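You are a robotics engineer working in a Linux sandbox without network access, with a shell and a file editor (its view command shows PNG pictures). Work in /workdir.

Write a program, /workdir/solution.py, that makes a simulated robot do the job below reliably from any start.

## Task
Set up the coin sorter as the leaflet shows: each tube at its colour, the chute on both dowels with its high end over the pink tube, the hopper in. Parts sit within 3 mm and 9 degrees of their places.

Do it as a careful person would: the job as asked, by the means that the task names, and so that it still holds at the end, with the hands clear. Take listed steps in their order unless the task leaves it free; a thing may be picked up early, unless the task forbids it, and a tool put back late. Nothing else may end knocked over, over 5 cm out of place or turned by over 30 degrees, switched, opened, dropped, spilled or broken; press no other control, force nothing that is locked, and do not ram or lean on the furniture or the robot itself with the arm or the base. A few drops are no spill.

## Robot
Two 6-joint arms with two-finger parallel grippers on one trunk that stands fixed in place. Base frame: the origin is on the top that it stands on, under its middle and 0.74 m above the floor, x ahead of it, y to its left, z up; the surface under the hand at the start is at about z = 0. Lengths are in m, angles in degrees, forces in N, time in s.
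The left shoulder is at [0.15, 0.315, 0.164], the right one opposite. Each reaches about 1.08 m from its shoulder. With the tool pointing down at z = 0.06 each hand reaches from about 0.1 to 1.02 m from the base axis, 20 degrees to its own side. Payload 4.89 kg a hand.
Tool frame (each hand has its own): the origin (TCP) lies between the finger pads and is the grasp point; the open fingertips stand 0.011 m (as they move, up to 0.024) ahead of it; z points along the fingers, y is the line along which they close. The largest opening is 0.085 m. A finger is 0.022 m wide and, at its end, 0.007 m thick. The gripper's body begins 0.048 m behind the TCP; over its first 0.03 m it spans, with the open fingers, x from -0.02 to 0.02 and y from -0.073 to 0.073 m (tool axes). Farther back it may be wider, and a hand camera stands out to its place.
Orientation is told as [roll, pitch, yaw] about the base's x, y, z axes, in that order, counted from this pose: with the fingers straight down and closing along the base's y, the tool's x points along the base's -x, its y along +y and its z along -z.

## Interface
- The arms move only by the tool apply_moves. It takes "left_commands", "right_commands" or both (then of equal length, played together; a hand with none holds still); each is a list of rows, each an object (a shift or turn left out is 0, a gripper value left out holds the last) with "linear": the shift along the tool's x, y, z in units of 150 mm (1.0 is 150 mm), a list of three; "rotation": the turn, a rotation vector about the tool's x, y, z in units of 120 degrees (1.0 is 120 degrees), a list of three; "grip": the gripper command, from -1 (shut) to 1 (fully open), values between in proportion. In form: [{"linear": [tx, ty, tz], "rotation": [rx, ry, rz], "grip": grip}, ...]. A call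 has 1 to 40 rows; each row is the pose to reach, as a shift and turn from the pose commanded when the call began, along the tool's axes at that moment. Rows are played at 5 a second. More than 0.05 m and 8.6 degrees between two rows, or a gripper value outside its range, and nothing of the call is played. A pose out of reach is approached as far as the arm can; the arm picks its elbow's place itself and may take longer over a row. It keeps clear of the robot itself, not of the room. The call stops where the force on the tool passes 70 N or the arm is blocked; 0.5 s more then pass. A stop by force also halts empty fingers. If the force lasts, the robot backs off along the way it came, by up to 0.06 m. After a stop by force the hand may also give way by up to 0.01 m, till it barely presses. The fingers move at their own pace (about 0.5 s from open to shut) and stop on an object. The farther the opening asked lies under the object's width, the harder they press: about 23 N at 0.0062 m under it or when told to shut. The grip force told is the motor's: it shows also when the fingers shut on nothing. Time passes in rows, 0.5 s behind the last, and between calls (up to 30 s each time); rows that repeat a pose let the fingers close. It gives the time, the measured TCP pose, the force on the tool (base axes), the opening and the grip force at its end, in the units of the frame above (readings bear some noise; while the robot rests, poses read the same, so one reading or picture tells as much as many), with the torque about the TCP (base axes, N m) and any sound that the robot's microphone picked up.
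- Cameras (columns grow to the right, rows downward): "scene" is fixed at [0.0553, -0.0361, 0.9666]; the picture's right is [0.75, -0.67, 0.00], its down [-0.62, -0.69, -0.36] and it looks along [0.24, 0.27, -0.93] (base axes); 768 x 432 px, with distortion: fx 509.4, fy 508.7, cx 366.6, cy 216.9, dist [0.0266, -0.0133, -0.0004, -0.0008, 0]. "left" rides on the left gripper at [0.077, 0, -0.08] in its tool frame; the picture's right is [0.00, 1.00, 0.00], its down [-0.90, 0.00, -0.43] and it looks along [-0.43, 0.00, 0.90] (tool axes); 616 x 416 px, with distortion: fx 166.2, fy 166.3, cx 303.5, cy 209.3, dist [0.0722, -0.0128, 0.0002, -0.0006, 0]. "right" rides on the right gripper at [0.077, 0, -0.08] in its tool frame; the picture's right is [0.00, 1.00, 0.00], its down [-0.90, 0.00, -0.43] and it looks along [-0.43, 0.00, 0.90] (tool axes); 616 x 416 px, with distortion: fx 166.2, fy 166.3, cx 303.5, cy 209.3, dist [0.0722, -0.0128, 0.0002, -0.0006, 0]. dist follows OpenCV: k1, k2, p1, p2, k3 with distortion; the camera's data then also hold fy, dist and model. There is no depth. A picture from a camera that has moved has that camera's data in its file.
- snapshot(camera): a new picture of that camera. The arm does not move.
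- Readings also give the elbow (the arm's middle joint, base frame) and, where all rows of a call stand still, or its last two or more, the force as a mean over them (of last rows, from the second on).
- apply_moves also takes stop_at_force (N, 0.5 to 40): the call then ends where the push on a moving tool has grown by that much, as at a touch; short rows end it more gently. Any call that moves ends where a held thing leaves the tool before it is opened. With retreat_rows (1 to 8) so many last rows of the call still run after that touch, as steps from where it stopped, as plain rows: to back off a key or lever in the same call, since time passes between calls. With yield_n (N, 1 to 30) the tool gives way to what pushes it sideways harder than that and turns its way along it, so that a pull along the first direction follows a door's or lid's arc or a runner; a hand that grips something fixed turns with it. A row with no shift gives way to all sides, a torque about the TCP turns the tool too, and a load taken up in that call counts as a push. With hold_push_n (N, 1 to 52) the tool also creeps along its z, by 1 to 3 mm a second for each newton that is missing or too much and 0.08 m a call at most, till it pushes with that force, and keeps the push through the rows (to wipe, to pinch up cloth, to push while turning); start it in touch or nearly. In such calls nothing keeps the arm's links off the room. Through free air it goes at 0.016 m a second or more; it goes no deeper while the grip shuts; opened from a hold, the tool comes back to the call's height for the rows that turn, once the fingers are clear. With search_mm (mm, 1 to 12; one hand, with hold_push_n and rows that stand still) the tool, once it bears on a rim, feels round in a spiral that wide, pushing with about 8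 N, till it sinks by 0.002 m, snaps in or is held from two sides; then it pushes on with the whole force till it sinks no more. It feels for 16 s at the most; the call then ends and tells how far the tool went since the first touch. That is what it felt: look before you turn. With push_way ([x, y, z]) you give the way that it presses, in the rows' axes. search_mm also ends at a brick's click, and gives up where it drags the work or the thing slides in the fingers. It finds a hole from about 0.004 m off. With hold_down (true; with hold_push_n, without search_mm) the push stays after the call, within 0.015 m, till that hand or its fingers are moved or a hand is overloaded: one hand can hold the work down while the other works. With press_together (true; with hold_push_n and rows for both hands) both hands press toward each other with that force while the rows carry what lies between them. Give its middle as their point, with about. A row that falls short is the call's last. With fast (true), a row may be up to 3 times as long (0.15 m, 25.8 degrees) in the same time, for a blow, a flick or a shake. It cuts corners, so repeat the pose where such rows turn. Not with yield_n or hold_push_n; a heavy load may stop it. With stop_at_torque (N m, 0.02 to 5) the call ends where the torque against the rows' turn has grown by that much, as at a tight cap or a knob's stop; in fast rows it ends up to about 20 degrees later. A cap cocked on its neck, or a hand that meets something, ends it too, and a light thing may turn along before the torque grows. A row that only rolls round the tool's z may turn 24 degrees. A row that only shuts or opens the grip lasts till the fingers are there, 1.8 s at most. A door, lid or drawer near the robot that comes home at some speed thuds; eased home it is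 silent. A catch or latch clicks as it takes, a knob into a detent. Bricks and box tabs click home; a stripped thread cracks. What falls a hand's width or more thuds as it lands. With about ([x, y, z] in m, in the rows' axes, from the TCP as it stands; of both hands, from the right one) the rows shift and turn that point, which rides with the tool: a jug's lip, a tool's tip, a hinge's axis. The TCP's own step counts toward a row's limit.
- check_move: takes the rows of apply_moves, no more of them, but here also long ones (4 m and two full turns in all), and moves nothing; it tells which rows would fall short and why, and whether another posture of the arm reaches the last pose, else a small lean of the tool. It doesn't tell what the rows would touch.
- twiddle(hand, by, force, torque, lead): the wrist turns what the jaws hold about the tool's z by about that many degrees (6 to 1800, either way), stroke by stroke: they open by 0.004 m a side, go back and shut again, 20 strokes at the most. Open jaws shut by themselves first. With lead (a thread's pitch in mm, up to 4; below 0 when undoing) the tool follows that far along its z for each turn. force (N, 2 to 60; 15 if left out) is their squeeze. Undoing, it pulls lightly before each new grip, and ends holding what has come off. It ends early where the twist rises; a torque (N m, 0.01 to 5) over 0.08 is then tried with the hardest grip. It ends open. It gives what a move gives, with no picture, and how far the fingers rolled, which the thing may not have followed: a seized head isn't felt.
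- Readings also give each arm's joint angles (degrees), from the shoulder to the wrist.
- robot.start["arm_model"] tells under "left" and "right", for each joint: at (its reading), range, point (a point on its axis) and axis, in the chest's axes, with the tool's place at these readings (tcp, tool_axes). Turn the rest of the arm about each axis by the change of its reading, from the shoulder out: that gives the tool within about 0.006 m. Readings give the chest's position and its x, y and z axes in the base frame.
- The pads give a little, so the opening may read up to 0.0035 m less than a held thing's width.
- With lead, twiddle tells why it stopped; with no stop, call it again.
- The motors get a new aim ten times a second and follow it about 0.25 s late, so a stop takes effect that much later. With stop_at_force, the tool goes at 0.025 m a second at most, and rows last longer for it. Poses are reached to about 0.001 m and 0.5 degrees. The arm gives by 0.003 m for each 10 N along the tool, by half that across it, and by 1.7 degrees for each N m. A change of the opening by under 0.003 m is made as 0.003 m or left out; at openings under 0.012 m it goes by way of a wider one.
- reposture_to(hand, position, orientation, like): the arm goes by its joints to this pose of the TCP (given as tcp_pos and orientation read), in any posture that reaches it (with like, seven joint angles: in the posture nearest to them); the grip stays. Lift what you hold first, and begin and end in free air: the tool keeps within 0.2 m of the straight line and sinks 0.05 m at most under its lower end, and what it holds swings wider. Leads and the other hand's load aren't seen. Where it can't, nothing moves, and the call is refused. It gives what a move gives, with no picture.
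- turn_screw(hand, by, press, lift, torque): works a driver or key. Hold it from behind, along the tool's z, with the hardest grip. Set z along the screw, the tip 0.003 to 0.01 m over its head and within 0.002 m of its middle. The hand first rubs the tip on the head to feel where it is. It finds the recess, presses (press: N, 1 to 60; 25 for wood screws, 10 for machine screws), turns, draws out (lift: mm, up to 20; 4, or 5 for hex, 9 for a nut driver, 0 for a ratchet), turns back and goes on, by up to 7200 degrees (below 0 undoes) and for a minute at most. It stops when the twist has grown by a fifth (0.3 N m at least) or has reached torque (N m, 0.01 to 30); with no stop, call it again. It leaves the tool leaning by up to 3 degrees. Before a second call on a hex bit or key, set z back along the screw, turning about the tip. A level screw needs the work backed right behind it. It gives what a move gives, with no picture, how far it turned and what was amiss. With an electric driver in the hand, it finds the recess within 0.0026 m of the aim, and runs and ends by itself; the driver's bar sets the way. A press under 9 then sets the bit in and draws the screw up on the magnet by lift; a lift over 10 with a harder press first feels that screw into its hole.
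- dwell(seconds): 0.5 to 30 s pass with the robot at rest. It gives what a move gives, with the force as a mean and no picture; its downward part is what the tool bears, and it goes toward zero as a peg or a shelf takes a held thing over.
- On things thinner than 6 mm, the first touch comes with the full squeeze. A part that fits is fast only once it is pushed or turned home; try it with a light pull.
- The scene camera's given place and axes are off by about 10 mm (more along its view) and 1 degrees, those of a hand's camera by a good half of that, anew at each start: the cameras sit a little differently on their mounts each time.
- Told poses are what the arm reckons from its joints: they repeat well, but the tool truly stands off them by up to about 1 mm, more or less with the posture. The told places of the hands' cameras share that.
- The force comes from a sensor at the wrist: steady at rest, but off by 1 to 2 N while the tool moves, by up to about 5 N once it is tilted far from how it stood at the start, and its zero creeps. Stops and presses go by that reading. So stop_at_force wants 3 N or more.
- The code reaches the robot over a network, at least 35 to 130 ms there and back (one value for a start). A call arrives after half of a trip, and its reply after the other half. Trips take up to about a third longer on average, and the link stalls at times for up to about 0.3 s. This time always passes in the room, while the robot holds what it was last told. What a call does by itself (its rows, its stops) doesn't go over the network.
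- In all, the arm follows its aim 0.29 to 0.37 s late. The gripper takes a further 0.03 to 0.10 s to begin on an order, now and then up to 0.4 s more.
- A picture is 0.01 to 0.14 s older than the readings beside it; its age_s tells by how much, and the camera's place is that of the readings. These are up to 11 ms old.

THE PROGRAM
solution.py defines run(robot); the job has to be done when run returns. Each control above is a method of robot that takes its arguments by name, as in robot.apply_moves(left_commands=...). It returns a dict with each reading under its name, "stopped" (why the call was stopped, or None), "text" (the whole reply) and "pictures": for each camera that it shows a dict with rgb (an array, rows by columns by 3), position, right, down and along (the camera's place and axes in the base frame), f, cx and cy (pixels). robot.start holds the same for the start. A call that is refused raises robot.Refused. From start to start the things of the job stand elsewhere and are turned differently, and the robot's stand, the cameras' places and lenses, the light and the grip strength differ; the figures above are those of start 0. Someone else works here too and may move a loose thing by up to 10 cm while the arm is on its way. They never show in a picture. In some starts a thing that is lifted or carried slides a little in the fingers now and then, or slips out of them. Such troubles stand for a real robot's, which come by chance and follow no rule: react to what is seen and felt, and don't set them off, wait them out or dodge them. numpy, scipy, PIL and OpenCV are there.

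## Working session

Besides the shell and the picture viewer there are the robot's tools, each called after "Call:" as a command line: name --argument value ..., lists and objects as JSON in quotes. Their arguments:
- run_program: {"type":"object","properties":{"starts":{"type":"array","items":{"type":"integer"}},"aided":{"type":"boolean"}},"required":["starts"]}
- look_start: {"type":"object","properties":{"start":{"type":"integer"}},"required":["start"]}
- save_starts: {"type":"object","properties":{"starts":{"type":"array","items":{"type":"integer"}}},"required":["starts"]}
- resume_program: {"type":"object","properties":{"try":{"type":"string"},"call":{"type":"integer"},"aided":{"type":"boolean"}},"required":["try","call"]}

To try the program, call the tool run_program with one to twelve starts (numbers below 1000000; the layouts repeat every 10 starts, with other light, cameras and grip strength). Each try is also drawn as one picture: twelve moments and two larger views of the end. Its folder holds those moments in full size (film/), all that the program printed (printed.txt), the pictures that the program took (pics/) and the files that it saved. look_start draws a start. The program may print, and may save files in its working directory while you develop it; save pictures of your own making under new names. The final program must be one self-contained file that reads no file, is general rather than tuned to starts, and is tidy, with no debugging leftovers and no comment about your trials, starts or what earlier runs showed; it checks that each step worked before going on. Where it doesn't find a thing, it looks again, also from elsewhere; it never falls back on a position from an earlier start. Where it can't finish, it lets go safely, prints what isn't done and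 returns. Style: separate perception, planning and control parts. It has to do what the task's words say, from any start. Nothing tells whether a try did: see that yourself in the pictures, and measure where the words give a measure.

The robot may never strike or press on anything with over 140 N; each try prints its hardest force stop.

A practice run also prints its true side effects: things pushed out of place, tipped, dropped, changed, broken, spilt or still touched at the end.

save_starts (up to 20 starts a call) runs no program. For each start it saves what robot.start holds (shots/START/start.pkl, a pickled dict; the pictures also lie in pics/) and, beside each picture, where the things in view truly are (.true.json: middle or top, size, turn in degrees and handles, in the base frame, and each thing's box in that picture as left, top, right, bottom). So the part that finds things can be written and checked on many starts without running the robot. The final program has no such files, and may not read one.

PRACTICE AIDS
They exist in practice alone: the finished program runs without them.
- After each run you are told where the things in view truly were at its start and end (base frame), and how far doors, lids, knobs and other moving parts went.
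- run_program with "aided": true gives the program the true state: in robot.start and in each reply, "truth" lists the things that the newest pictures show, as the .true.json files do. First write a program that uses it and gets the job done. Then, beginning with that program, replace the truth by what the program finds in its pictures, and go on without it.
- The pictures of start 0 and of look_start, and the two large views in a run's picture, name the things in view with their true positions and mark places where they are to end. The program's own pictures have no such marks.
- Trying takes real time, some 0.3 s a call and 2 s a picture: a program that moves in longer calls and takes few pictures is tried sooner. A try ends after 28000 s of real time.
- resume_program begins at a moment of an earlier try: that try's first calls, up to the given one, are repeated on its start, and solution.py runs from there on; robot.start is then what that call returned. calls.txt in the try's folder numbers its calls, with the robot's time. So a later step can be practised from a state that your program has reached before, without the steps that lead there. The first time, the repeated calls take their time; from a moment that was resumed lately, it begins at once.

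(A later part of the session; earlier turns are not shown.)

```bash
cd /workdir && ls -la . src dev && cat src/a_geometry.py src/b_models.py
```

```text
.:
total 80
drwxr-xr-x  8 agent agent  4096 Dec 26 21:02 .
drwxr-xr-x 22 root  root   4096 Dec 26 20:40 ..
drwxr-xr-x  2 agent agent  4096 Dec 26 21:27 dev
drwxr-xr-x  2 agent agent  4096 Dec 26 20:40 pics
drwxr-xr-x 22 agent agent  4096 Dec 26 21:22 runs
drwxr-xr-x 22 agent agent  4096 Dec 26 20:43 shots
-rw-r--r--  1 agent agent 44117 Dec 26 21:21 solution.py
drwxr-xr-x  2 agent agent  4096 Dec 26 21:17 src
drwxr-xr-x  3 agent agent  4096 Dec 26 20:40 start0

dev:
total 24172
drwxr-xr-x 2 agent agent    4096 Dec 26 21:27 .
drwxr-xr-x 8 agent agent    4096 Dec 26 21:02 ..
-rw-r--r-- 1 agent agent  305973 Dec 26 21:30 a.png
-rw-r--r-- 1 agent agent 1829764 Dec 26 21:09 b.png
-rw-r--r-- 1 agent agent     912 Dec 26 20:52 basepar.pkl
-rw-r--r-- 1 agent agent     485 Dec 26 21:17 build.py
-rw-r--r-- 1 agent agent    6726 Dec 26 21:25 cal.pkl
-rw-r--r-- 1 agent agent    1280 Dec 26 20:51 cam0.py
-rw-r--r-- 1 agent agent  524029 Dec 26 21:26 col.pkl
-rw-r--r-- 1 agent agent    2609 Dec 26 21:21 collect.py
-rw-r--r-- 1 agent agent     479 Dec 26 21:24 data.py
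-rw-r--r-- 1 agent agent 1280713 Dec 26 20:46 e_base0.png
-rw-r--r-- 1 agent agent 1277319 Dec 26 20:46 e_base1.png
-rw-r--r-- 1 agent agent 1196911 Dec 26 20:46 e_chute0.png
-rw-r--r-- 1 agent agent 1181776 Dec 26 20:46 e_chute1.png
-rw-r--r-- 1 agent agent 1158135 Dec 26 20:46 e_chute2.png
-rw-r--r-- 1 agent agent 1259077 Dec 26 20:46 e_hop.png
-rw-r--r-- 1 agent agent 1306071 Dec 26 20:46 e_leaf0.png
-rw-r--r-- 1 agent agent 1290636 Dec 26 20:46 e_leaf1.png
-rw-r--r-- 1 agent agent 1301131 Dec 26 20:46 e_leaf2.png
-rw-r--r-- 1 agent agent 1255204 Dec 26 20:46 e_leaf3.png
-rw-r--r-- 1 agent agent 1296414 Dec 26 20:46 e_leaf4.png
-rw-r--r-- 1 agent agent 1252758 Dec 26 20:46 e_ov.png
-rw-r--r-- 1 agent agent 2184627 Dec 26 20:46 e_scene.png
-rw-r--r-- 1 agent agent 2151200 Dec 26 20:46 e_scene2.png
-rw-r--r-- 1 agent agent 1236036 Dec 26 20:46 e_tubes0.png
-rw-r--r-- 1 agent agent 1246814 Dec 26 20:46 e_tubes1.png
-rw-r--r-- 1 agent agent    4011 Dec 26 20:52 fit0.py
-rw-r--r-- 1 agent agent    1052 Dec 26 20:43 lay.py
-rw-r--r-- 1 agent agent    1307 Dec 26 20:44 lib0.py
-rw-r--r-- 1 agent agent    1644 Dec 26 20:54 lib1.py
-rw-r--r-- 1 agent agent     306 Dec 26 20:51 m1.py
-rw-r--r-- 1 agent agent    1862 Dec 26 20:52 m2.py
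-rw-r--r-- 1 agent agent    1569 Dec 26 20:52 m3.py
-rw-r--r-- 1 agent agent    4314 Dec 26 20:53 m4.py
-rw-r--r-- 1 agent agent    1377 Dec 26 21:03 m5.py
-rw-r--r-- 1 agent agent     509 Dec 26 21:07 m6.py
-rw-r--r-- 1 agent agent     901 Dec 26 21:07 m7.py
-rw-r--r-- 1 agent agent     338 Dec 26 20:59 mont.py
-rw-r--r-- 1 agent agent    1051 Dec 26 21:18 plantest.py
-rw-r--r-- 1 agent agent    1979 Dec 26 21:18 recorder.py
-rw-r--r-- 1 agent agent   54357 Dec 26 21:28 sol.py
-rw-r--r-- 1 agent agent     916 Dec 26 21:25 t1.py
-rw-r--r-- 1 agent agent    1031 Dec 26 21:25 t2.py
-rw-r--r-- 1 agent agent    1680 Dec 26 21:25 t3.py
-rw-r--r-- 1 agent agent    1197 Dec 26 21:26 t4.py
-rw-r--r-- 1 agent agent    1432 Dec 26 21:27 t5.py
-rw-r--r-- 1 agent agent     470 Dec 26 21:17 truthlib.py
-rw-r--r-- 1 agent agent    1073 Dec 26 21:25 viz.py

src:
total 68
drwxr-xr-x 2 agent agent  4096 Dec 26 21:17 .
drwxr-xr-x 8 agent agent  4096 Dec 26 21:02 ..
-rw-r--r-- 1 agent agent  6056 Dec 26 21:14 a_geometry.py
-rw-r--r-- 1 agent agent 15817 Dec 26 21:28 b_models.py
-rw-r--r-- 1 agent agent 15558 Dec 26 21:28 c_perception.py
-rw-r--r-- 1 agent agent 12102 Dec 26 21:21 d_planning.py
-rw-r--r-- 1 agent agent  4824 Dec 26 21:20 e_control.py
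"""Sets up the coin sorter: five tubes at their colours, the chute on its dowels, the hopper in.

The file has these parts: geometry, models, perception, planning, control and the job itself.
Poses are 4 x 4 matrices in the base frame, lengths are in metres and angles in degrees.
"""
from collections import Counter, namedtuple
from copy import copy
from functools import cached_property, lru_cache
from itertools import product

import cv2
import numpy as np
from scipy.spatial import ConvexHull
from scipy.spatial.transform import Rotation

# ======================================================================================
# Geometry
# ======================================================================================

AHEAD, LEFT, UP = np.eye(3)
TOOL_DOWN = np.diag([-1.0, 1.0, -1.0, 1.0])


def frame(rotation=np.eye(3), position=(0, 0, 0)):
    rotation, position = np.asarray(rotation, float), np.asarray(position, float)
    pose = np.zeros(np.broadcast_shapes(rotation.shape[:-2], position.shape[:-1]) + (4, 4))
    pose[..., :3, :3], pose[..., :3, 3], pose[..., 3, 3] = rotation, position, 1
    return pose


def shift(x=0.0, y=0.0, z=0.0):
    return frame(position=np.stack(np.broadcast_arrays(x, y, z), -1))


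def motion(step):
    """The pose of a shift and a rotation vector, given as six numbers (or rows of six)."""
    step = np.asarray(step, float)
    return frame(Rotation.from_rotvec(step[..., 3:], degrees=True).as_matrix(), step[..., :3])


def turn(axis, angle):
    return motion(np.multiply.outer(angle, np.r_[0, 0, 0, axis]))


def step_of(pose):
    rotation = Rotation.from_matrix(pose[..., :3, :3]).as_rotvec(degrees=True)
    return np.concatenate([pose[..., :3, 3], rotation], -1)


def invert(pose):
    return np.linalg.inv(pose)


def place_of(pose):
    return pose[..., :3, 3]


def carry(pose, points):
    """Points given in a pose's own frame, in the outer frame; one set for each pose."""
    points = np.asarray(points, float)
    if pose.ndim == 2:
        return points @ pose[:3, :3].T + pose[:3, 3]
    return points @ pose[:, :3, :3].transpose(0, 2, 1) + pose[:, None, :3, 3]


def dot(a, b):
    return np.sum(a * b, -1)


def length(vectors):
    return np.sqrt(dot(vectors, vectors))


def unit(vectors):
    vectors = np.asarray(vectors, float)
    return vectors / np.maximum(length(vectors), 1e-12)[..., None]


def angle_between(a, b):
    return np.degrees(np.arccos(np.clip(dot(unit(a), unit(b)), -1, 1)))


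def bearing(vectors):
    return np.degrees(np.arctan2(vectors[..., 1], vectors[..., 0]))


def wrap(angles):
    return (angles + 180) % 360 - 180


def tilt_of(pose):
    return angle_between(pose[..., :3, 2], UP)


def gap(a, b):
    """Distance and angle between two poses."""
    step = step_of(invert(a) @ b)
    return length(step[..., :3]), length(step[..., 3:])


def swing(a, b):
    """The shortest turn that takes direction a to direction b."""
    return turn(unit(np.cross(a, b) + 1e-9 * np.cross(a, (0.6, 0.8, 0))), angle_between(a, b))


def straight(a, b, pitch, angle=7.0):
    """Evenly spaced poses after a, up to b."""
    step = step_of(invert(a) @ b)
    count = int(np.ceil(max(length(step[:3]) / pitch, length(step[3:]) / angle, 1)))
    return a @ motion(np.arange(1, count + 1)[:, None] / count * step)


def ring(radius, z, count=12, x=0.0, y=0.0):
    angles = np.arange(count) * 2 * np.pi / count
    return np.c_[x + radius * np.cos(angles), y + radius * np.sin(angles), np.full(count, z)]


def grid(xs, ys, zs):
    return np.array(list(product(*map(np.atleast_1d, (xs, ys, zs)))), float)


def both(value):
    return -value, value


class Solid:
    """The convex hull of some corners, for collision and line-of-sight tests."""

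    BEVELS = unit(np.delete(grid(*[(-1, 0, 1)] * 3), 13, 0))

    def __init__(self, *corners):
        self.corners = np.vstack(corners)
        self.faces = np.unique(ConvexHull(self.corners).equations[:, :3].round(4) + 0.0, axis=0)
        self.planes = np.vstack([self.faces, self.BEVELS])
        self.offsets = (self.corners @ self.planes.T).max(0)

    @classmethod
    def box(cls, xs, ys, zs):
        return cls(grid(xs, ys, zs))

    @classmethod
    def rod(cls, a, b, radius):
        axis = np.subtract(b, a)
        return cls(ring(radius, 0), ring(radius, length(axis))).at(shift(*a) @ swing(UP, axis))

    def at(self, pose):
        moved, rotation = copy(self), pose[:3, :3].T
        moved.corners = carry(pose, self.corners)
        moved.faces, moved.planes = self.faces @ rotation, self.planes @ rotation
        moved.offsets = self.offsets + moved.planes @ place_of(pose)
        return moved

    def skin(self, pitch=0.009):
        """Points spread over the surface."""
        points = []
        for triangle in self.corners[ConvexHull(self.corners).simplices]:
            count = int(length(triangle - np.roll(triangle, 1, 0)).max() / pitch) + 2
            a, b = np.triu_indices(count)
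            points.append(np.c_[a, b - a, count - 1 - b] / (count - 1) @ triangle)
        points = np.vstack(points)
        return np.vstack([self.corners, points[np.unique(points // pitch, axis=0, return_index=True)[1]]])

    def distance(self, points):
        """A close lower bound of the points' signed distance from the surface."""
        return (points @ self.planes.T - self.offsets).max(-1)

    def entry(self, eye, rays, growth=0.0):
        """The multiple of each ray at which it enters the solid; infinite where it misses."""
        height = eye @ self.faces.T - self.offsets[:len(self.faces)] - growth
        sinking = 1e-12 - rays @ self.faces.T
        crossing = height / sinking
        enter = np.where(sinking > 0, crossing, 0).max(-1)
        leave = np.where(sinking > 0, np.inf, crossing).min(-1)
        return np.where(leave > enter, enter, np.inf)


def hidden(solids, eye, points, growth=0.0):
    rays = points - eye
    result = np.zeros(rays.shape[:-1], bool)
    for solid in solids:
        result |= solid.entry(eye, rays, growth) < 1
    return result


# ======================================================================================
# Models of the things and of the gripper
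# ======================================================================================

COLOURS = ("pink", "yellow", "green", "blue", "purple")
TONES = COLOURS + ("table", "wood", "card", "grey", "light", "dark", "any", "ridge")

Edges = namedtuple("Edges", "points along inward tone")
Patch = namedtuple("Patch", "tone wanted weight points")


def line(a, b, inward, tone, count=8):
    """Samples of a straight edge that has the tone on its inward side."""
    a, b = np.asarray(a, float), np.asarray(b, float)
    points = a + (np.arange(count)[:, None] + 0.8) / (count + 0.6) * (b - a)
    return Edges(points, np.tile(unit(b - a), (count, 1)), np.tile(inward, (count, 1)), np.full(count, TONES.index(tone)))


def arc(centre, radius, tone, outward=-1.0, upward=0.0, span=(-180, 180), count=16):
    angles = np.radians(span[0] + (np.arange(count) + 0.5) / count * (span[1] - span[0]))
    radial = np.c_[np.cos(angles), np.sin(angles), np.zeros(count)]
    return Edges(centre + radius * radial, np.cross(UP, radial), outward * radial + upward * UP,
                 np.full(count, TONES.index(tone)))


def border(corners, tone, pitch):
    middle = np.mean(corners, 0)
    return [line(a, b, middle - (a + b) / 2, tone, max(3, int(length(b - a) / pitch)))
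            for a, b in zip(corners, np.roll(corners, 1, 0))]


def rectangle(xs, ys, z):
    return grid(xs, ys, z)[[0, 1, 3, 2]]


def flanks(radius, heights, half_angle, tone, count):
    """The two lines along which a cylinder is seen against its background."""
    sides = [carry(turn(UP, angle), AHEAD) for angle in both(half_angle)]
    return [line(radius * side + heights[0] * UP, radius * side + heights[1] * UP, -side, tone, count) for side in sides]


def joined(edges):
    return Edges(*map(np.concatenate, zip(*edges)))


def moved_edges(pose, edges):
    rotation = pose[:3, :3].T
    return Edges(carry(pose, edges.points), edges.along @ rotation, edges.inward @ rotation, edges.tone)


class Shape:
    """What is known of a thing, in its own frame, which has its origin under its middle.

    body: solids that stand in the way; walls: solids that hide the thing's own features;
    patches: where its colours are and are not; stands, falls: poses in which it rests upright or not;
    grasps: tool poses for holding it; width: its size between the fingers.
    """

    name = ""
    is_round = False
    body = walls = patches = grasps = falls = ()
    stands = (np.eye(4),)
    edges = None

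    def outline(self, eye):
        return self.edges

    def facing(self, pose, eye):
        """The pose, a round thing spun so that its x axis looks at the eye."""
        if not self.is_round:
            return pose
        return pose @ turn(UP, bearing(np.einsum("...ji,...j", pose[..., :3, :3], eye - place_of(pose))))

    @cached_property
    def skin(self):
        return np.vstack([solid.skin() for solid in self.body])

    @cached_property
    def middle(self):
        return np.r_[0, 0, self.skin[:, 2].max() / 2]


def grasp(point, pitch, depth):
    """The tool pose that has the point `depth` ahead of the TCP and leans by `pitch`."""
    return shift(*point) @ turn(LEFT, pitch) @ TOOL_DOWN @ shift(z=-depth)


class Tube(Shape):
    is_round = True
    HEIGHT, BAND = 0.060, (0.026, 0.054)

    def __init__(self, colour, radius):
        self.name, self.colour, self.radius, self.width = f"{colour} tube", colour, radius, 2 * radius
        self.body = [Solid.rod((0, 0, 0), self.HEIGHT * UP, radius)]
        lying = shift(z=radius) @ turn(LEFT, 90)
        self.stands = np.eye(4), shift(z=Holder.FLOOR)
        self.falls = lying, shift(z=Holder.TOP) @ lying, shift(z=Base.TOP) @ lying, shift(z=self.HEIGHT) @ turn(LEFT, 180)
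        self.grasps = [grasp((0, 0, 0.042), pitch, 0.013) for pitch in (0, -15, 15, -30, 30)]
        self.grasps += [grasp((0, 0, 0.030), pitch, 0.034 - radius) for pitch in (-45, 45, -135, 135)]
        front = ring(0.8 * radius, 0, 6)[[-1, 0, 1]]
        self.patches = [
            Patch(colour, True, 1.0, np.vstack([front + z * UP for z in (0.031, 0.040, 0.049)])),
            Patch(colour, True, 0.2, grid(0.3 * radius, both(0.3 * radius), 0.002)),
            Patch(colour, False, 0.5, grid(0, radius + 0.005, (0.030, 0.040, 0.050))),
            Patch(colour, False, 0.5, grid(0, -radius - 0.005, (0.030, 0.040, 0.050))),
            Patch(colour, False, 0.5, grid(both(radius + 0.003), 0, (-0.008, 0.066))),
            Patch(colour, False, 0.2, grid(radius, both(0.3 * radius), (0.017, 0.059)))]

    def outline(self, eye):
        radius, (low, high) = self.radius, self.BAND
        edges = [arc(self.HEIGHT * UP, radius - 0.001, "ridge", count=24)]
        half = np.degrees(np.arccos(radius / max(eye[0], radius)))
        if half > 50:
            front = both(half - 12)
            edges += flanks(radius, self.BAND, half, self.colour, 7)
            edges += [arc(low * UP, radius, self.colour, 0, 1, front, 12),
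                      arc(high * UP, radius, self.colour, 0, -1, front, 12)]
        floor = both(max(half, 50)) if eye[2] > 0 else both(180)
        return joined(edges + [arc(0 * UP, radius, "any", span=floor, count=12)])


class Hopper(Shape):
    name, is_round, width = "hopper", True, 0.058
    RADIUS, NECK, HEIGHT, BAND, COLLAR = 0.029, 0.017, 0.055, 0.041, 0.012

    def __init__(self):
        self.body = [Solid(ring(self.NECK, 0), ring(self.RADIUS, self.BAND), ring(self.RADIUS, self.HEIGHT))]
        lying = turn(LEFT, 90 - np.degrees(np.arctan2(self.RADIUS - self.NECK, self.BAND))) @ shift(-self.NECK)
        self.falls = lying, shift(z=self.HEIGHT) @ turn(LEFT, 180)
        self.grasps = [grasp((0, 0, 0.047), pitch, 0.003) for pitch in (0, -15, 15, -30, 30, -45, 45)]
        self.grasps += [grasp((0, 0, 0.047), pitch, 0.003) for pitch in (-90, 90, -120, 120, -135, 135)]
        self.patches = [Patch("blue", True, 0.4, half) for half in np.split(ring(0.026, 0.048, 16), 4)]
        self.patches += [Patch("blue", True, 0.4, np.vstack([ring(0.019, 0.022, 6), ring(0.016, 0.006, 6)])),
                         Patch("blue", False, 0.5, grid(0, 0.035, (0.030, 0.042, 0.055))),
                         Patch("blue", False, 0.5, grid(0, -0.035, (0.030, 0.042, 0.055))),
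                         Patch("blue", False, 0.5, grid(both(0.036), both(0.01), (-0.01, 0.062)))]

    def outline(self, eye):
        half = np.degrees(np.arccos(self.RADIUS / max(eye[0], self.RADIUS)))
        edges = [arc(self.HEIGHT * UP, self.RADIUS, "blue", span=(half + 10, 350 - half), count=24)]
        if half > 45:
            edges += flanks(self.RADIUS, (self.BAND, self.HEIGHT), half, "blue", 4)
            edges += [arc(self.HEIGHT * UP, self.RADIUS - 0.001, "ridge", span=both(half), count=16),
                      arc(self.BAND * UP, self.RADIUS, "any", span=both(half), count=16)]
        if eye[0] - self.NECK > 0.4 * abs(eye[2]):
            edges.append(arc(0 * UP, self.NECK, "blue", span=both(70), count=12))
        else:
            edges.append(arc(0 * UP, self.NECK - 0.0015, "blue", 1, count=16))
        return joined(edges)


class Base(Shape):
    name = "base"
    TOP, FLOOR, POST, DOWEL, SPAN = 0.030, 0.018, 0.084, 0.102, 0.130
    HOLES = -0.052 + 0.036 * np.arange(5)
    RADII = 0.01055 + 0.0012 * np.arange(5)

    def __init__(self):
        posts = [rectangle(np.add(x, both(0.011)), both(0.020), self.POST) for x in both(self.SPAN)]
        self.walls = [Solid.box(both(0.145), both(0.045), (0, self.TOP))]
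        self.walls += [Solid(top, top * (1, 1, 0)) for top in posts]
        self.walls += [Solid.rod((x, 0, self.POST), (x, 0, self.DOWEL), 0.004) for x in both(self.SPAN)]
        self.body = self.walls
        edges = border(rectangle(both(0.145), both(0.045), self.TOP), "light", 0.010)
        edges += [edge for top in posts for edge in border(top, "any", 0.006)]
        edges += [line(corner, corner * (1, 1, 0.4), AHEAD, "any", 5) for top in posts for corner in top]
        self.patches = [Patch("wood", True, 1.0, grid(np.linspace(-0.1, 0.1, 6), (0.022, 0.036), self.TOP)),
                        Patch("wood", True, 1.0, grid(np.r_[-0.1, -0.08, self.HOLES + 0.018], -0.033, self.TOP)),
                        Patch("wood", False, 0.5, grid(np.linspace(-0.12, 0.12, 4), both(0.058), 0.01))]
        for colour, x, radius in zip(COLOURS, self.HOLES, self.RADII):
            edges += [arc((x, 0, self.TOP), radius, "dark"), arc((x, -0.031, self.TOP), 0.00625, colour, count=10)]
            self.patches.append(Patch(colour, True, 0.4, ring(0.002, self.TOP, 3, x, -0.031)))
        self.edges = joined(edges)


class Holder(Shape):
    name = "holder"
    TOP, FLOOR = 0.014, 0.005

    def __init__(self):
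        self.body = self.walls = [Solid.box(both(0.135), both(0.024), (0, self.TOP))]
        self.edges = joined(border(rectangle(both(0.135), both(0.024), self.TOP), "light", 0.012))
        along = (-0.129, -0.081, -0.027, 0.027, 0.081, 0.129)
        self.patches = [Patch("wood", True, 1.0, grid(xs, both(0.015), self.TOP)) for xs in (along[:3], along[3:])]
        self.patches += [Patch("wood", False, 0.7, grid(along, y, 0.005)) for y in both(0.036)]
        self.patches += [Patch("wood", False, 0.3, grid(x, both(0.012), 0.005)) for x in both(0.146)]


class Chute(Shape):
    name, width = "chute", 0.0435
    END, HALF, INNER, PLATE, TOP, TAB = 0.1155, 0.02175, 0.01875, -0.092, 0.092, 0.005

    def __init__(self):
        def brim(x, y):
            return np.array([x, y, 0.0555 - 0.288 * x])

        def wall(xs, ys):
            return Solid(grid(xs, ys, 0), [brim(x, y) for x in xs for y in ys])

        ends, plate = both(self.END), rectangle(np.add(self.PLATE, both(0.024)), both(0.024), self.TOP)
        tabs = [rectangle((side * self.END, side * 0.142), both(0.019), self.TAB) for side in both(1)]
        ramp = shift(z=0.038) @ turn(LEFT, np.degrees(np.arctan(0.26)))
        stretch = np.hypot(1, 0.26)
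        holes = Base.HOLES * stretch
        boards = [Solid(plate, plate - 0.004 * UP)] + [Solid(tab, tab * (1, 1, 0)) for tab in tabs]
        self.body = [wall(ends, both(self.HALF))] + boards
        self.walls = boards + [wall(ends, (side * self.INNER, side * self.HALF)) for side in both(1)]
        self.walls += [wall((x, 0.974 * x), both(self.HALF)) for x in ends]
        self.falls = tuple(shift(z=0.023) @ turn(AHEAD, angle) for angle in both(90))
        self.grasps = [grasp((0, 0, 0.040), pitch, 0) @ turn(UP, 180) for pitch in (0, -15, 15, -30)]

        edges = border(plate, "wood", 0.006) + [arc((self.PLATE, 0, self.TOP), 0.0185, "dark", count=20)]
        edges += [edge for tab in tabs for edge in border(tab, "any", 0.006)]
        edges += [arc((x, 0, self.TAB), 0.0044, "any", count=8) for x in both(Base.SPAN)]
        edges += [line(brim(self.END, -self.HALF), brim(self.END, self.HALF), -AHEAD, "any")]
        on_ramp = [arc((x, 0, 0), 0.008 + 0.00125 * i, "grey", 1) for i, x in enumerate(holes)]
        for side in both(1):
            y, inward = side * self.HALF, -side * LEFT
            edges += [line(brim(-0.066, y), brim(self.END, y), inward, "any", 20),
                      line((-self.END, y, 0), (self.END, y, 0), UP, "any", 10),
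                      line((-self.END, y, 0), brim(-self.END, y), AHEAD, "any", 6)]
            on_ramp.append(line((-0.066, side * self.INNER, 0), (0.112, side * self.INNER, 0), inward, "grey", 20))
        self.edges = joined(edges + [moved_edges(ramp, joined(on_ramp))])

        flank = [brim(x, 0) * (1, 1, share) for x in np.linspace(-0.1, 0.1, 5) for share in (0.25, 0.8)]
        self.patches = [
            Patch("wood", True, 1.0, grid(np.add(self.PLATE, both(0.019)), both(0.019), self.TOP)),
            Patch("wood", True, 0.4, grid(both(0.131), both(0.012), self.TAB)),
            Patch("grey", True, 1.0, carry(ramp, grid(holes - 0.018, (-0.012, 0, 0.012), 0))),
            Patch("grey", False, 0.5, carry(ramp, grid(holes, 0, 0))),
            Patch("card", True, 1.0, np.vstack([np.add(flank, y * LEFT) for y in both(self.HALF)]))]


class Leaflet(Shape):
    name = "leaflet"

    def __init__(self):
        half, foot, height = 0.21, 0.0965, 0.265
        self.body = [Solid(grid(both(half), both(foot), 0), grid(both(half), 0, height))]
        face, slant = shift(y=-foot) @ swing(LEFT, np.array([0, foot, height])), np.hypot(foot, height)
        self.edges = moved_edges(face, joined(border(rectangle(both(half), (0, slant), 0), "any", 0.015)))
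        across = np.linspace(-0.18, 0.18, 7)
        self.patches = [Patch("grey", True, 1.0, carry(face, grid(across, (0.008, 0.03, 0.1, 0.18), 0))),
                        Patch("grey", False, 1.0, grid(across, -foot - 0.012, 0))]
        for side in both(1):
            self.patches += [Patch("grey", True, 0.5, carry(face, grid(side * (half - 0.012), (0.01, 0.025), 0))),
                             Patch("grey", False, 0.7, grid(side * (half + 0.012), (-foot, 0.005 - foot), 0))]


BASE, HOLDER, CHUTE, HOPPER, LEAFLET = Base(), Holder(), Chute(), Hopper(), Leaflet()
TUBES = [Tube(colour, 0.0103 + 0.0012 * i) for i, colour in enumerate(COLOURS)]

# Each part's place on the thing that bears it, and how deep it sinks in to get there.
Seat = namedtuple("Seat", "bearer pose depth")
SEATS = {tube: Seat(BASE, shift(x, 0, Base.FLOOR), Base.TOP - Base.FLOOR) for tube, x in zip(TUBES[::-1], Base.HOLES[::-1])}
SEATS[CHUTE] = Seat(BASE, shift(z=Base.POST), Base.DOWEL - Base.POST)
SEATS[HOPPER] = Seat(CHUTE, shift(Chute.PLATE, 0, Chute.TOP - Hopper.COLLAR) @ turn(UP, 180), Hopper.COLLAR)

FULL_OPENING = 0.085
CAMERA_MOUNT = shift(0.077, 0, -0.08) @ turn(UP, 90) @ turn(AHEAD, -25.55)
CAMERA_BODY = Solid(grid((0.062, 0.098), both(0.022), (-0.081, -0.12)), grid(0.035, both(0.02), (-0.115, -0.14)))


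@lru_cache(maxsize=None)
def gripper_solids(opening):
    """Fingers and body in the tool frame, the camera left out."""
    half = opening / 2
    tip = np.sqrt(0.0575 ** 2 - (half - 0.005) ** 2) - 0.0335
    solids = [Solid.box(both(0.02), both(0.04), (-0.048, -0.095)), Solid.rod((0, 0, -0.08), (0, 0, -0.17), 0.04),
              Solid.box((-0.06, -0.035), both(0.02), (-0.082, -0.13))]
    for side in both(1):
        def span(inner, outer):
            return side * (half + inner), side * (half + outer)

        solids += [Solid(grid(both(0.011), span(0, 0.007), tip), grid(both(0.011), span(0, 0.014), (tip - 0.006, tip - 0.0375))),
                   Solid(grid(both(0.0145), span(0.005, 0.03), tip - 0.036), grid(both(0.02), span(0, 0.014), tip - 0.052),
                         grid(both(0.0145), side * min(half + 0.055, 0.073), (-0.066, -0.088)),
                         grid(both(0.02), side * 0.013, -0.085))]
    return solids


@lru_cache(maxsize=None)
def gripper_skin(opening):
    return np.vstack([solid.skin() for solid in gripper_solids(opening)] + [CAMERA_BODY.skin()])


class Scene:
    """Where the things are believed to be."""

    def __init__(self):
        self.poses = {}
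        self.clutter = []

    def solids(self, *left_out):
        return [solid.at(pose) for shape, pose in self.poses.items() if shape not in left_out for solid in shape.body]

    def seat(self, part):
        return self.poses[SEATS[part].bearer] @ SEATS[part].pose

    def is_seated(self, part, reach=0.003, angle=6.0):
        if part not in self.poses or SEATS[part].bearer not in self.poses:
            return False
        error = invert(self.seat(part)) @ self.poses[part]
        turned = tilt_of(error) if part.is_round else length(step_of(error)[3:])
        return length(carry(error, part.middle) - part.middle) < reach and turned < angle
```

```bash
cd /workdir && cat src/c_perception.py
```

```text
# ======================================================================================
# Perception
# ======================================================================================

Sighting = namedtuple("Sighting", "pose colour support")

# How far a fit may leave its first guess: shifts and turns along the axes of its pivot.
STANDING = np.array([0.01, 0.01, 0.0004, 0.1, 0.1, 8.0])
LOOSE = np.array([0.01, 0.01, 0.004, 6.0, 6.0, 15.0])
PINCHED = np.array([0.006, 0.0005, 0.006, 0.4, 10.0, 0.4])
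MOUNTING = np.array([0.006, 0.006, 0.009, 0.8, 0.8, 0.8])

# Colours as log(red / green) and log(blue / green): the palest and the deepest shade, and a spread.
SHADES = {"pink": ((0.36, 0.15), (0.78, 0.31), 0.075), "yellow": ((0.13, -0.48), (0.27, -1.35), 0.075),
          "green": ((-0.21, -0.14), (-0.58, -0.32), 0.08), "blue": ((-0.16, 0.17), (-0.52, 0.31), 0.06),
          "purple": ((0.14, 0.30), (0.36, 0.60), 0.08), "table": ((0.19, -0.09), (0.31, -0.21), 0.04),
          "wood": ((0.11, -0.18), (0.18, -0.27), 0.04), "card": ((0.30, -0.30), (0.42, -0.46), 0.05),
          "grey": ((0.01, 0.02), (0.06, -0.03), 0.045)}
COMMONEST_SHADES = np.array([(0.27, -0.17), (0.15, -0.22), (0.05, -0.02)])
WORK_AREA = np.array([(-0.03, -0.45), (0.66, 0.98)])


def told_pose(picture):
    axes = np.column_stack([picture["right"], picture["down"], picture["along"]])
    return frame(Rotation.from_matrix(axes).as_matrix(), picture["position"])


def sample(image, pixels, method=cv2.INTER_LINEAR):
    """The image's values at an array of pixels with two leading axes."""
    return cv2.remap(image, pixels.astype(np.float32), None, method, borderMode=cv2.BORDER_REPLICATE)


def chroma_of(image):
    logs = np.log(image + 6)
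    return logs[..., ::2] - logs[..., 1:2]


def likeness(chroma, palest, deepest, spread):
    span = np.subtract(deepest, palest, dtype=np.float32)
    offset = chroma - np.float32(palest)
    offset -= np.clip(offset @ span / (span @ span), 0, 1)[..., None] * span
    return np.exp(-0.5 * (offset[..., 0] ** 2 + offset[..., 1] ** 2) / spread ** 2)


class Camera:
    """What has been learnt about one hand's camera: how it truly sits, and its colour cast."""

    def __init__(self):
        self.correction = np.eye(4)
        self.is_calibrated = False
        self.cast = None

    def balance(self, image):
        """Finds the cast at which a view of the table shows most table top, light wood and white."""
        pixels = image[::4, ::4].reshape(-1, 3)
        chroma = chroma_of(pixels[(pixels.mean(1) > 45) & (pixels.max(1) < 245)])
        casts = grid(*[np.arange(-0.2, 0.2, 0.008)] * 2, 0)[:, :2]
        counts = np.histogram2d(*chroma.T, 200, [(-0.8, 0.8)] * 2)[0]
        cells = ((casts[:, None] + COMMONEST_SHADES + 0.8) / 0.008).astype(int)
        density = cv2.GaussianBlur(counts, (0, 0), 2)[cells[..., 0], cells[..., 1]]
        self.cast = np.float32(casts[np.argmax(np.log(density + 1).sum(1))])


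class View:
    """One picture, with the geometry to project into it."""

    def __init__(self, picture, camera, opening, robot_solids=()):
        self.camera, self.told = camera, told_pose(picture)
        self.tool = self.told @ invert(CAMERA_MOUNT)
        self.image = cv2.GaussianBlur(picture["rgb"].astype(np.float32), (0, 0), 0.6)
        if camera.cast is None:
            camera.balance(self.image)
        self.lens = np.array([[picture["f"], 0, picture["cx"]], [0, picture["fy"], picture["cy"]], [0, 0, 1]])
        self.distortion = np.array(picture["dist"], float)
        self.robot_solids = [solid.at(self.tool) for solid in gripper_solids(round(opening, 3))] + list(robot_solids)

    @property
    def pose(self):
        return self.told @ self.camera.correction

    @property
    def eye(self):
        return place_of(self.pose)

    def project(self, points):
        """Pixels of the points, and whether they fall inside the picture."""
        x, y, z = np.moveaxis((points - self.eye) @ self.pose[:3, :3], -1, 0)
        x, y = x / np.maximum(z, 0.01), y / np.maximum(z, 0.01)
        square = np.minimum(x * x + y * y, 5.5)
        k1, k2, p1, p2, _ = self.distortion
        scale = 1 + square * (k1 + k2 * square) + 2 * (p1 * y + p2 * x)
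        u = self.lens[0, 0] * (x * scale + p2 * square) + self.lens[0, 2]
        v = self.lens[1, 1] * (y * scale + p1 * square) + self.lens[1, 2]
        height, width = self.image.shape[:2]
        return np.stack([u, v], -1), (z > 0.02) & (u > 2) & (u < width - 3) & (v > 2) & (v < height - 3)

    def rays(self, pixels):
        flat = cv2.undistortPoints(np.asarray(pixels, float).reshape(-1, 1, 2), self.lens, self.distortion)[:, 0]
        return unit(np.c_[flat, np.ones(len(flat))]) @ self.pose[:3, :3].T

    @cached_property
    def robot_depth(self):
        """How far each ray goes before it meets the robot, for every third pixel."""
        rows, columns = np.mgrid[1:self.image.shape[0] + 1:3, 1:self.image.shape[1] + 1:3]
        rays = self.rays(np.stack([columns, rows], -1))
        depth = np.full(len(rays), np.inf)
        for solid in self.robot_solids:
            toward = solid.corners - self.eye
            near = rays @ unit(toward.mean(0)) > min((unit(toward) @ unit(toward.mean(0))).min(), 1) - 0.03
            depth[near] = np.minimum(depth[near], solid.entry(self.eye, rays[near], 0.002))
        return depth.reshape(rows.shape)

    def locate(self, points):
        """Pixels of the points, and whether they are in the picture and not behind the robot."""
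        pixels, inside = self.project(points)
        cells = (pixels * inside[..., None] + 0.5).astype(int) // 3
        return pixels, inside & (length(points - self.eye) < self.robot_depth[cells[..., 1], cells[..., 0]])

    @cached_property
    def tones(self):
        """One map for each tone: how well the pixels match it."""
        chroma, brightness = chroma_of(self.image) - self.camera.cast, self.image.mean(-1)
        lit = np.clip((brightness - 8) / 14, 0, 1)
        maps = {tone: lit * likeness(chroma, *SHADES[tone]) for tone in SHADES}
        maps["grey"] *= np.clip((brightness - 30) / 30, 0, 1)
        maps["light"] = np.log(brightness + 12)
        maps["dark"] = -maps["light"]
        return np.array([maps[tone] for tone in TONES[:-2]], np.float32)

    def tone(self, name):
        return self.tones[TONES.index(name)]


def find_edges(view, pixels, normals, tones, reach):
    """For each pixel, the offset along its normal of the likeliest edge, and how clear that is."""
    steps = np.arange(-np.ceil(reach.max()) - 2.5, np.ceil(reach.max()) + 2.6, 0.5)
    track = pixels[:, None] + steps[:, None] * normals[:, None]
    sideways = normals[:, None, ::-1] * (1, -1)
    profile = sum(sample(view.image, track + side * sideways, cv2.INTER_CUBIC) for side in (-1, 0, 1)) / 3
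    light = profile.mean(-1)
    response = length(profile[:, 4:-2] - profile[:, 2:-4]) / np.sqrt(3)
    ridge = tones == TONES.index("ridge")
    response[ridge] = np.minimum(light[:, 3:-3] - light[:, 6:], light[:, 3:-3] - light[:, :-6])[ridge] * 0.2
    response[ridge] += (0.8 * light[:, 3:-3] - 0.4 * (light[:, 6:] + light[:, :-6]))[ridge]
    clarity = np.clip(response / (3 + 0.07 * light[:, 3:-3]) - 0.4, 0, 1.5)
    for tone in set(tones) - {TONES.index("any"), TONES.index("ridge")}:
        values = sample(view.tones[tone], track[tones == tone])
        clarity[tones == tone] *= np.clip(0.25 + 5 * (values[:, 6:] - values[:, :-6]), 0, 1)
    before, here, after = response[:, :-2], response[:, 1:-1], response[:, 2:]
    offsets = steps[4:-4] + 0.25 * (before - after) / np.minimum(before - 2 * here + after, -1e-6)
    clarity = clarity[:, 1:-1] * (here >= before) * (here > after) * (np.abs(offsets) < 1.3 * reach[:, None])
    best = np.arange(len(pixels)), np.argmax(clarity * np.exp(-np.square(steps[4:-4] / reach[:, None])), 1)
    return offsets[best], np.minimum(clarity[best], 1)


def edge_errors(shape, pose, view, others, reach):
    """Visible outline points, the gradient of their offset in pixels, that offset and its weight."""
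    pose = shape.facing(pose, view.eye)
    eye = carry(invert(pose), view.eye)
    edges = shape.outline(eye)
    points, along, inward, tones = moved_edges(pose, edges)
    pixels, seen = view.locate(points)
    seen &= ~hidden(shape.walls, eye, edges.points + 0.002 * unit(eye - edges.points), -0.0002)
    seen &= ~hidden(others, view.eye, points + 0.004 * unit(view.eye - points), 0.0005)
    if seen.sum() < 4:
        return None
    points, along, inward, tones, pixels = (values[seen] for values in (points, along, inward, tones, pixels))
    slopes = (view.project(points[:, None] + 1e-5 * np.eye(3))[0] - pixels[:, None]) / 1e-5
    normals = unit(np.einsum("nij,ni->nj", slopes, along))[:, ::-1] * (1, -1)
    gradients = np.einsum("nij,nj->ni", slopes, normals)
    flip = np.where(dot(gradients, inward) < 0, -1, 1)[:, None]
    reach = np.clip(reach * length(gradients), 1.3, 12)
    offsets, clarity = find_edges(view, pixels, normals * flip, tones, reach)
    return points, gradients * flip, offsets, clarity / (1 + np.square(3 * offsets / reach))


def leverage(pivot, points, gradients):
    """How offsets change with a small shift and turn of the points about the pivot."""
    points, gradients = carry(invert(pivot), points), gradients @ pivot[:3, :3]
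    return np.c_[gradients, np.radians(np.cross(points, gradients))]


def fit(shape, pose, views, slack, others=(), pivot=None, reach=0.006, calibrate=False):
    """Moves a pose till the shape's outline lies on the pictures' edges.

    Gives the pose and the share of the outline that was found. With `calibrate` the camera's
    place on the hand is fitted along with it.
    """
    pivot = shift(*carry(pose, shape.middle)) if pivot is None else pivot
    camera, total, support = views[0].camera, np.zeros(6), 0.0
    for scale in (1, 0.8, 0.6, 0.4, 0.25, 0.15, 0.1, 0.1):
        measured = [(view, edge_errors(shape, pose, view, others, scale * reach)) for view in views]
        measured = [(view, *errors) for view, errors in measured if errors]
        if not measured:
            return pose, 0.0
        rates = np.vstack([np.c_[leverage(pivot, points, gradients), -leverage(view.pose, points, gradients)]
                           for view, points, gradients, _, _ in measured])
        offsets, weights = (np.concatenate([entry[i] for entry in measured]) for i in (3, 4))
        stiffness = np.r_[slack, MOUNTING * (1 if calibrate else 1e-4)] ** -2.0
        pull = stiffness * np.r_[total, step_of(camera.correction) * calibrate]
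        weighted = rates.T * weights / (0.5 + scale) ** 2
        step = np.linalg.solve(weighted @ rates + np.diag(stiffness), weighted @ offsets - pull)
        pose, total = pivot @ motion(step[:6]) @ invert(pivot) @ pose, total + step[:6]
        support = weights.sum() / (len(weights) + 8)
        if calibrate:
            camera.correction = camera.correction @ motion(step[6:])
    return pose, support


def colour_match(shape, poses, views, others=()):
    """For each pose, how well the pictures show the shape's colours there and not around it."""
    points = np.vstack([patch.points for patch in shape.patches])
    member = np.repeat(np.eye(len(shape.patches)), [len(patch.points) for patch in shape.patches], 0)
    tones, wanted, weights = np.array([(TONES.index(p.tone), p.wanted, p.weight) for p in shape.patches]).T
    hits, counts = np.zeros((2, len(poses), len(weights)))
    for view in views:
        facing = shape.facing(poses, view.eye)
        places = carry(facing, points)
        pixels, seen = view.locate(places)
        eyes = carry(invert(facing), view.eye[None])
        seen &= ~hidden(shape.walls, eyes, points + 0.002 * unit(eyes - points), -0.0003)
        seen &= ~hidden(others, view.eye, places + 0.004 * unit(view.eye - places))
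        columns, rows = np.moveaxis((pixels * seen[..., None] + 0.5).astype(int), -1, 0)
        trust = seen * np.minimum(0.35 / length(places - view.eye), 1.5) ** 2
        hits += (trust * view.tones[(member @ tones).astype(int), rows, columns]) @ member
        counts += trust @ member
    shares = (np.where(wanted, hits, counts - hits) + np.where(wanted, 0.06, 0.15)) / (counts + 0.2)
    return np.exp(np.log(0.05 + 0.95 * shares) @ weights / weights.sum())


def guesses(shape, views, others, area, rests, random):
    """Poses at rest in the area that put one of the shape's coloured spots on a pixel of that colour."""
    patches = [patch for patch in shape.patches if patch.wanted and patch.weight >= 0.4]
    count = (5000 if shape.is_round else 16000) // (len(views) * len(patches))
    poses = []
    for view, patch in product(views, patches):
        mask = np.float32(view.tone(patch.tone) > 0.45)
        if not mask.any():
            continue
        chances = 1 / np.sqrt(cv2.blur(mask, (31, 31))[mask > 0])
        rays = view.rays(random.choice(np.argwhere(mask)[:, ::-1], 6 * count, p=chances / chances.sum()))
        spun = turn(UP, random.uniform(0, 360, len(rays))) @ random.choice(rests, len(rays))
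        spots = np.einsum("nij,nj->ni", spun[:, :3, :3], random.choice(patch.points, len(rays))) + place_of(spun)
        places = view.eye + rays * ((spots[:, 2] - view.eye[2]) / np.minimum(rays[:, 2], -1e-3))[:, None]
        placed = frame(position=places - spots) @ spun
        middles = carry(placed, shape.middle[None])[:, 0, :2]
        usable = np.all((middles > area[0]) & (middles < area[1]), 1) & (spots[:, 2] < view.eye[2])
        usable[usable] = ~hidden(others, view.eye, places[usable] + 0.004 * UP)
        poses += list(placed[usable][:count])
    return np.array(poses)


def distinct(shape, poses, scores, count, cell):
    """The best poses, no two of which put the shape's two ends into the same cells."""
    order = np.argsort(-scores)
    ends = (0.06 * UP, 0 * UP) if shape.is_round else (0.05 * AHEAD, -0.05 * AHEAD)
    cells = carry(poses[order], ends).reshape(len(poses), -1) // cell
    return poses[order[np.sort(np.unique(cells, axis=0, return_index=True)[1])[:count]]]


def search(shape, views, others=(), area=WORK_AREA, rests=None):
    """The best sighting of a thing that rests somewhere in the area, or None."""
    random = np.random.default_rng(2)
    poses = guesses(shape, views, others, area, np.array(rests or shape.stands), random)
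    if len(poses) == 0:
        return None
    for spread, kept in ((0.008, 100), (0.006, 60), (0.004, 40), (0.003, 25), (0.002, 15), (0.001, 10)):
        poses = distinct(shape, poses, colour_match(shape, poses, views), kept, 0.02)
        poses = np.repeat(poses, 1200 // kept, 0)
        steps = random.normal(size=(len(poses), 6)) * spread * (1, 1, 0, 0, 0, 60 / length(shape.skin).max())
        steps[::1200 // kept] = 0
        pivots = frame(position=carry(poses, shape.middle[None])[:, 0])
        poses = pivots @ motion(steps) @ invert(pivots) @ poses
    poses = distinct(shape, poses, colour_match(shape, poses, views), 10, 0.02)
    poses = distinct(shape, poses, colour_match(shape, poses, views, others), 6, 0.02)
    return max((sight(shape, pose, views, others, STANDING) for pose in poses), key=merit)


def sight(shape, pose, views, others, slack, pivot=None, reach=0.005):
    pose, support = fit(shape, pose, views, slack, others, pivot, reach)
    return Sighting(pose, colour_match(shape, pose[None], views, others)[0], support)


def merit(sighting):
    return sighting.colour * (0.3 + sighting.support) if sighting else 0.0
```

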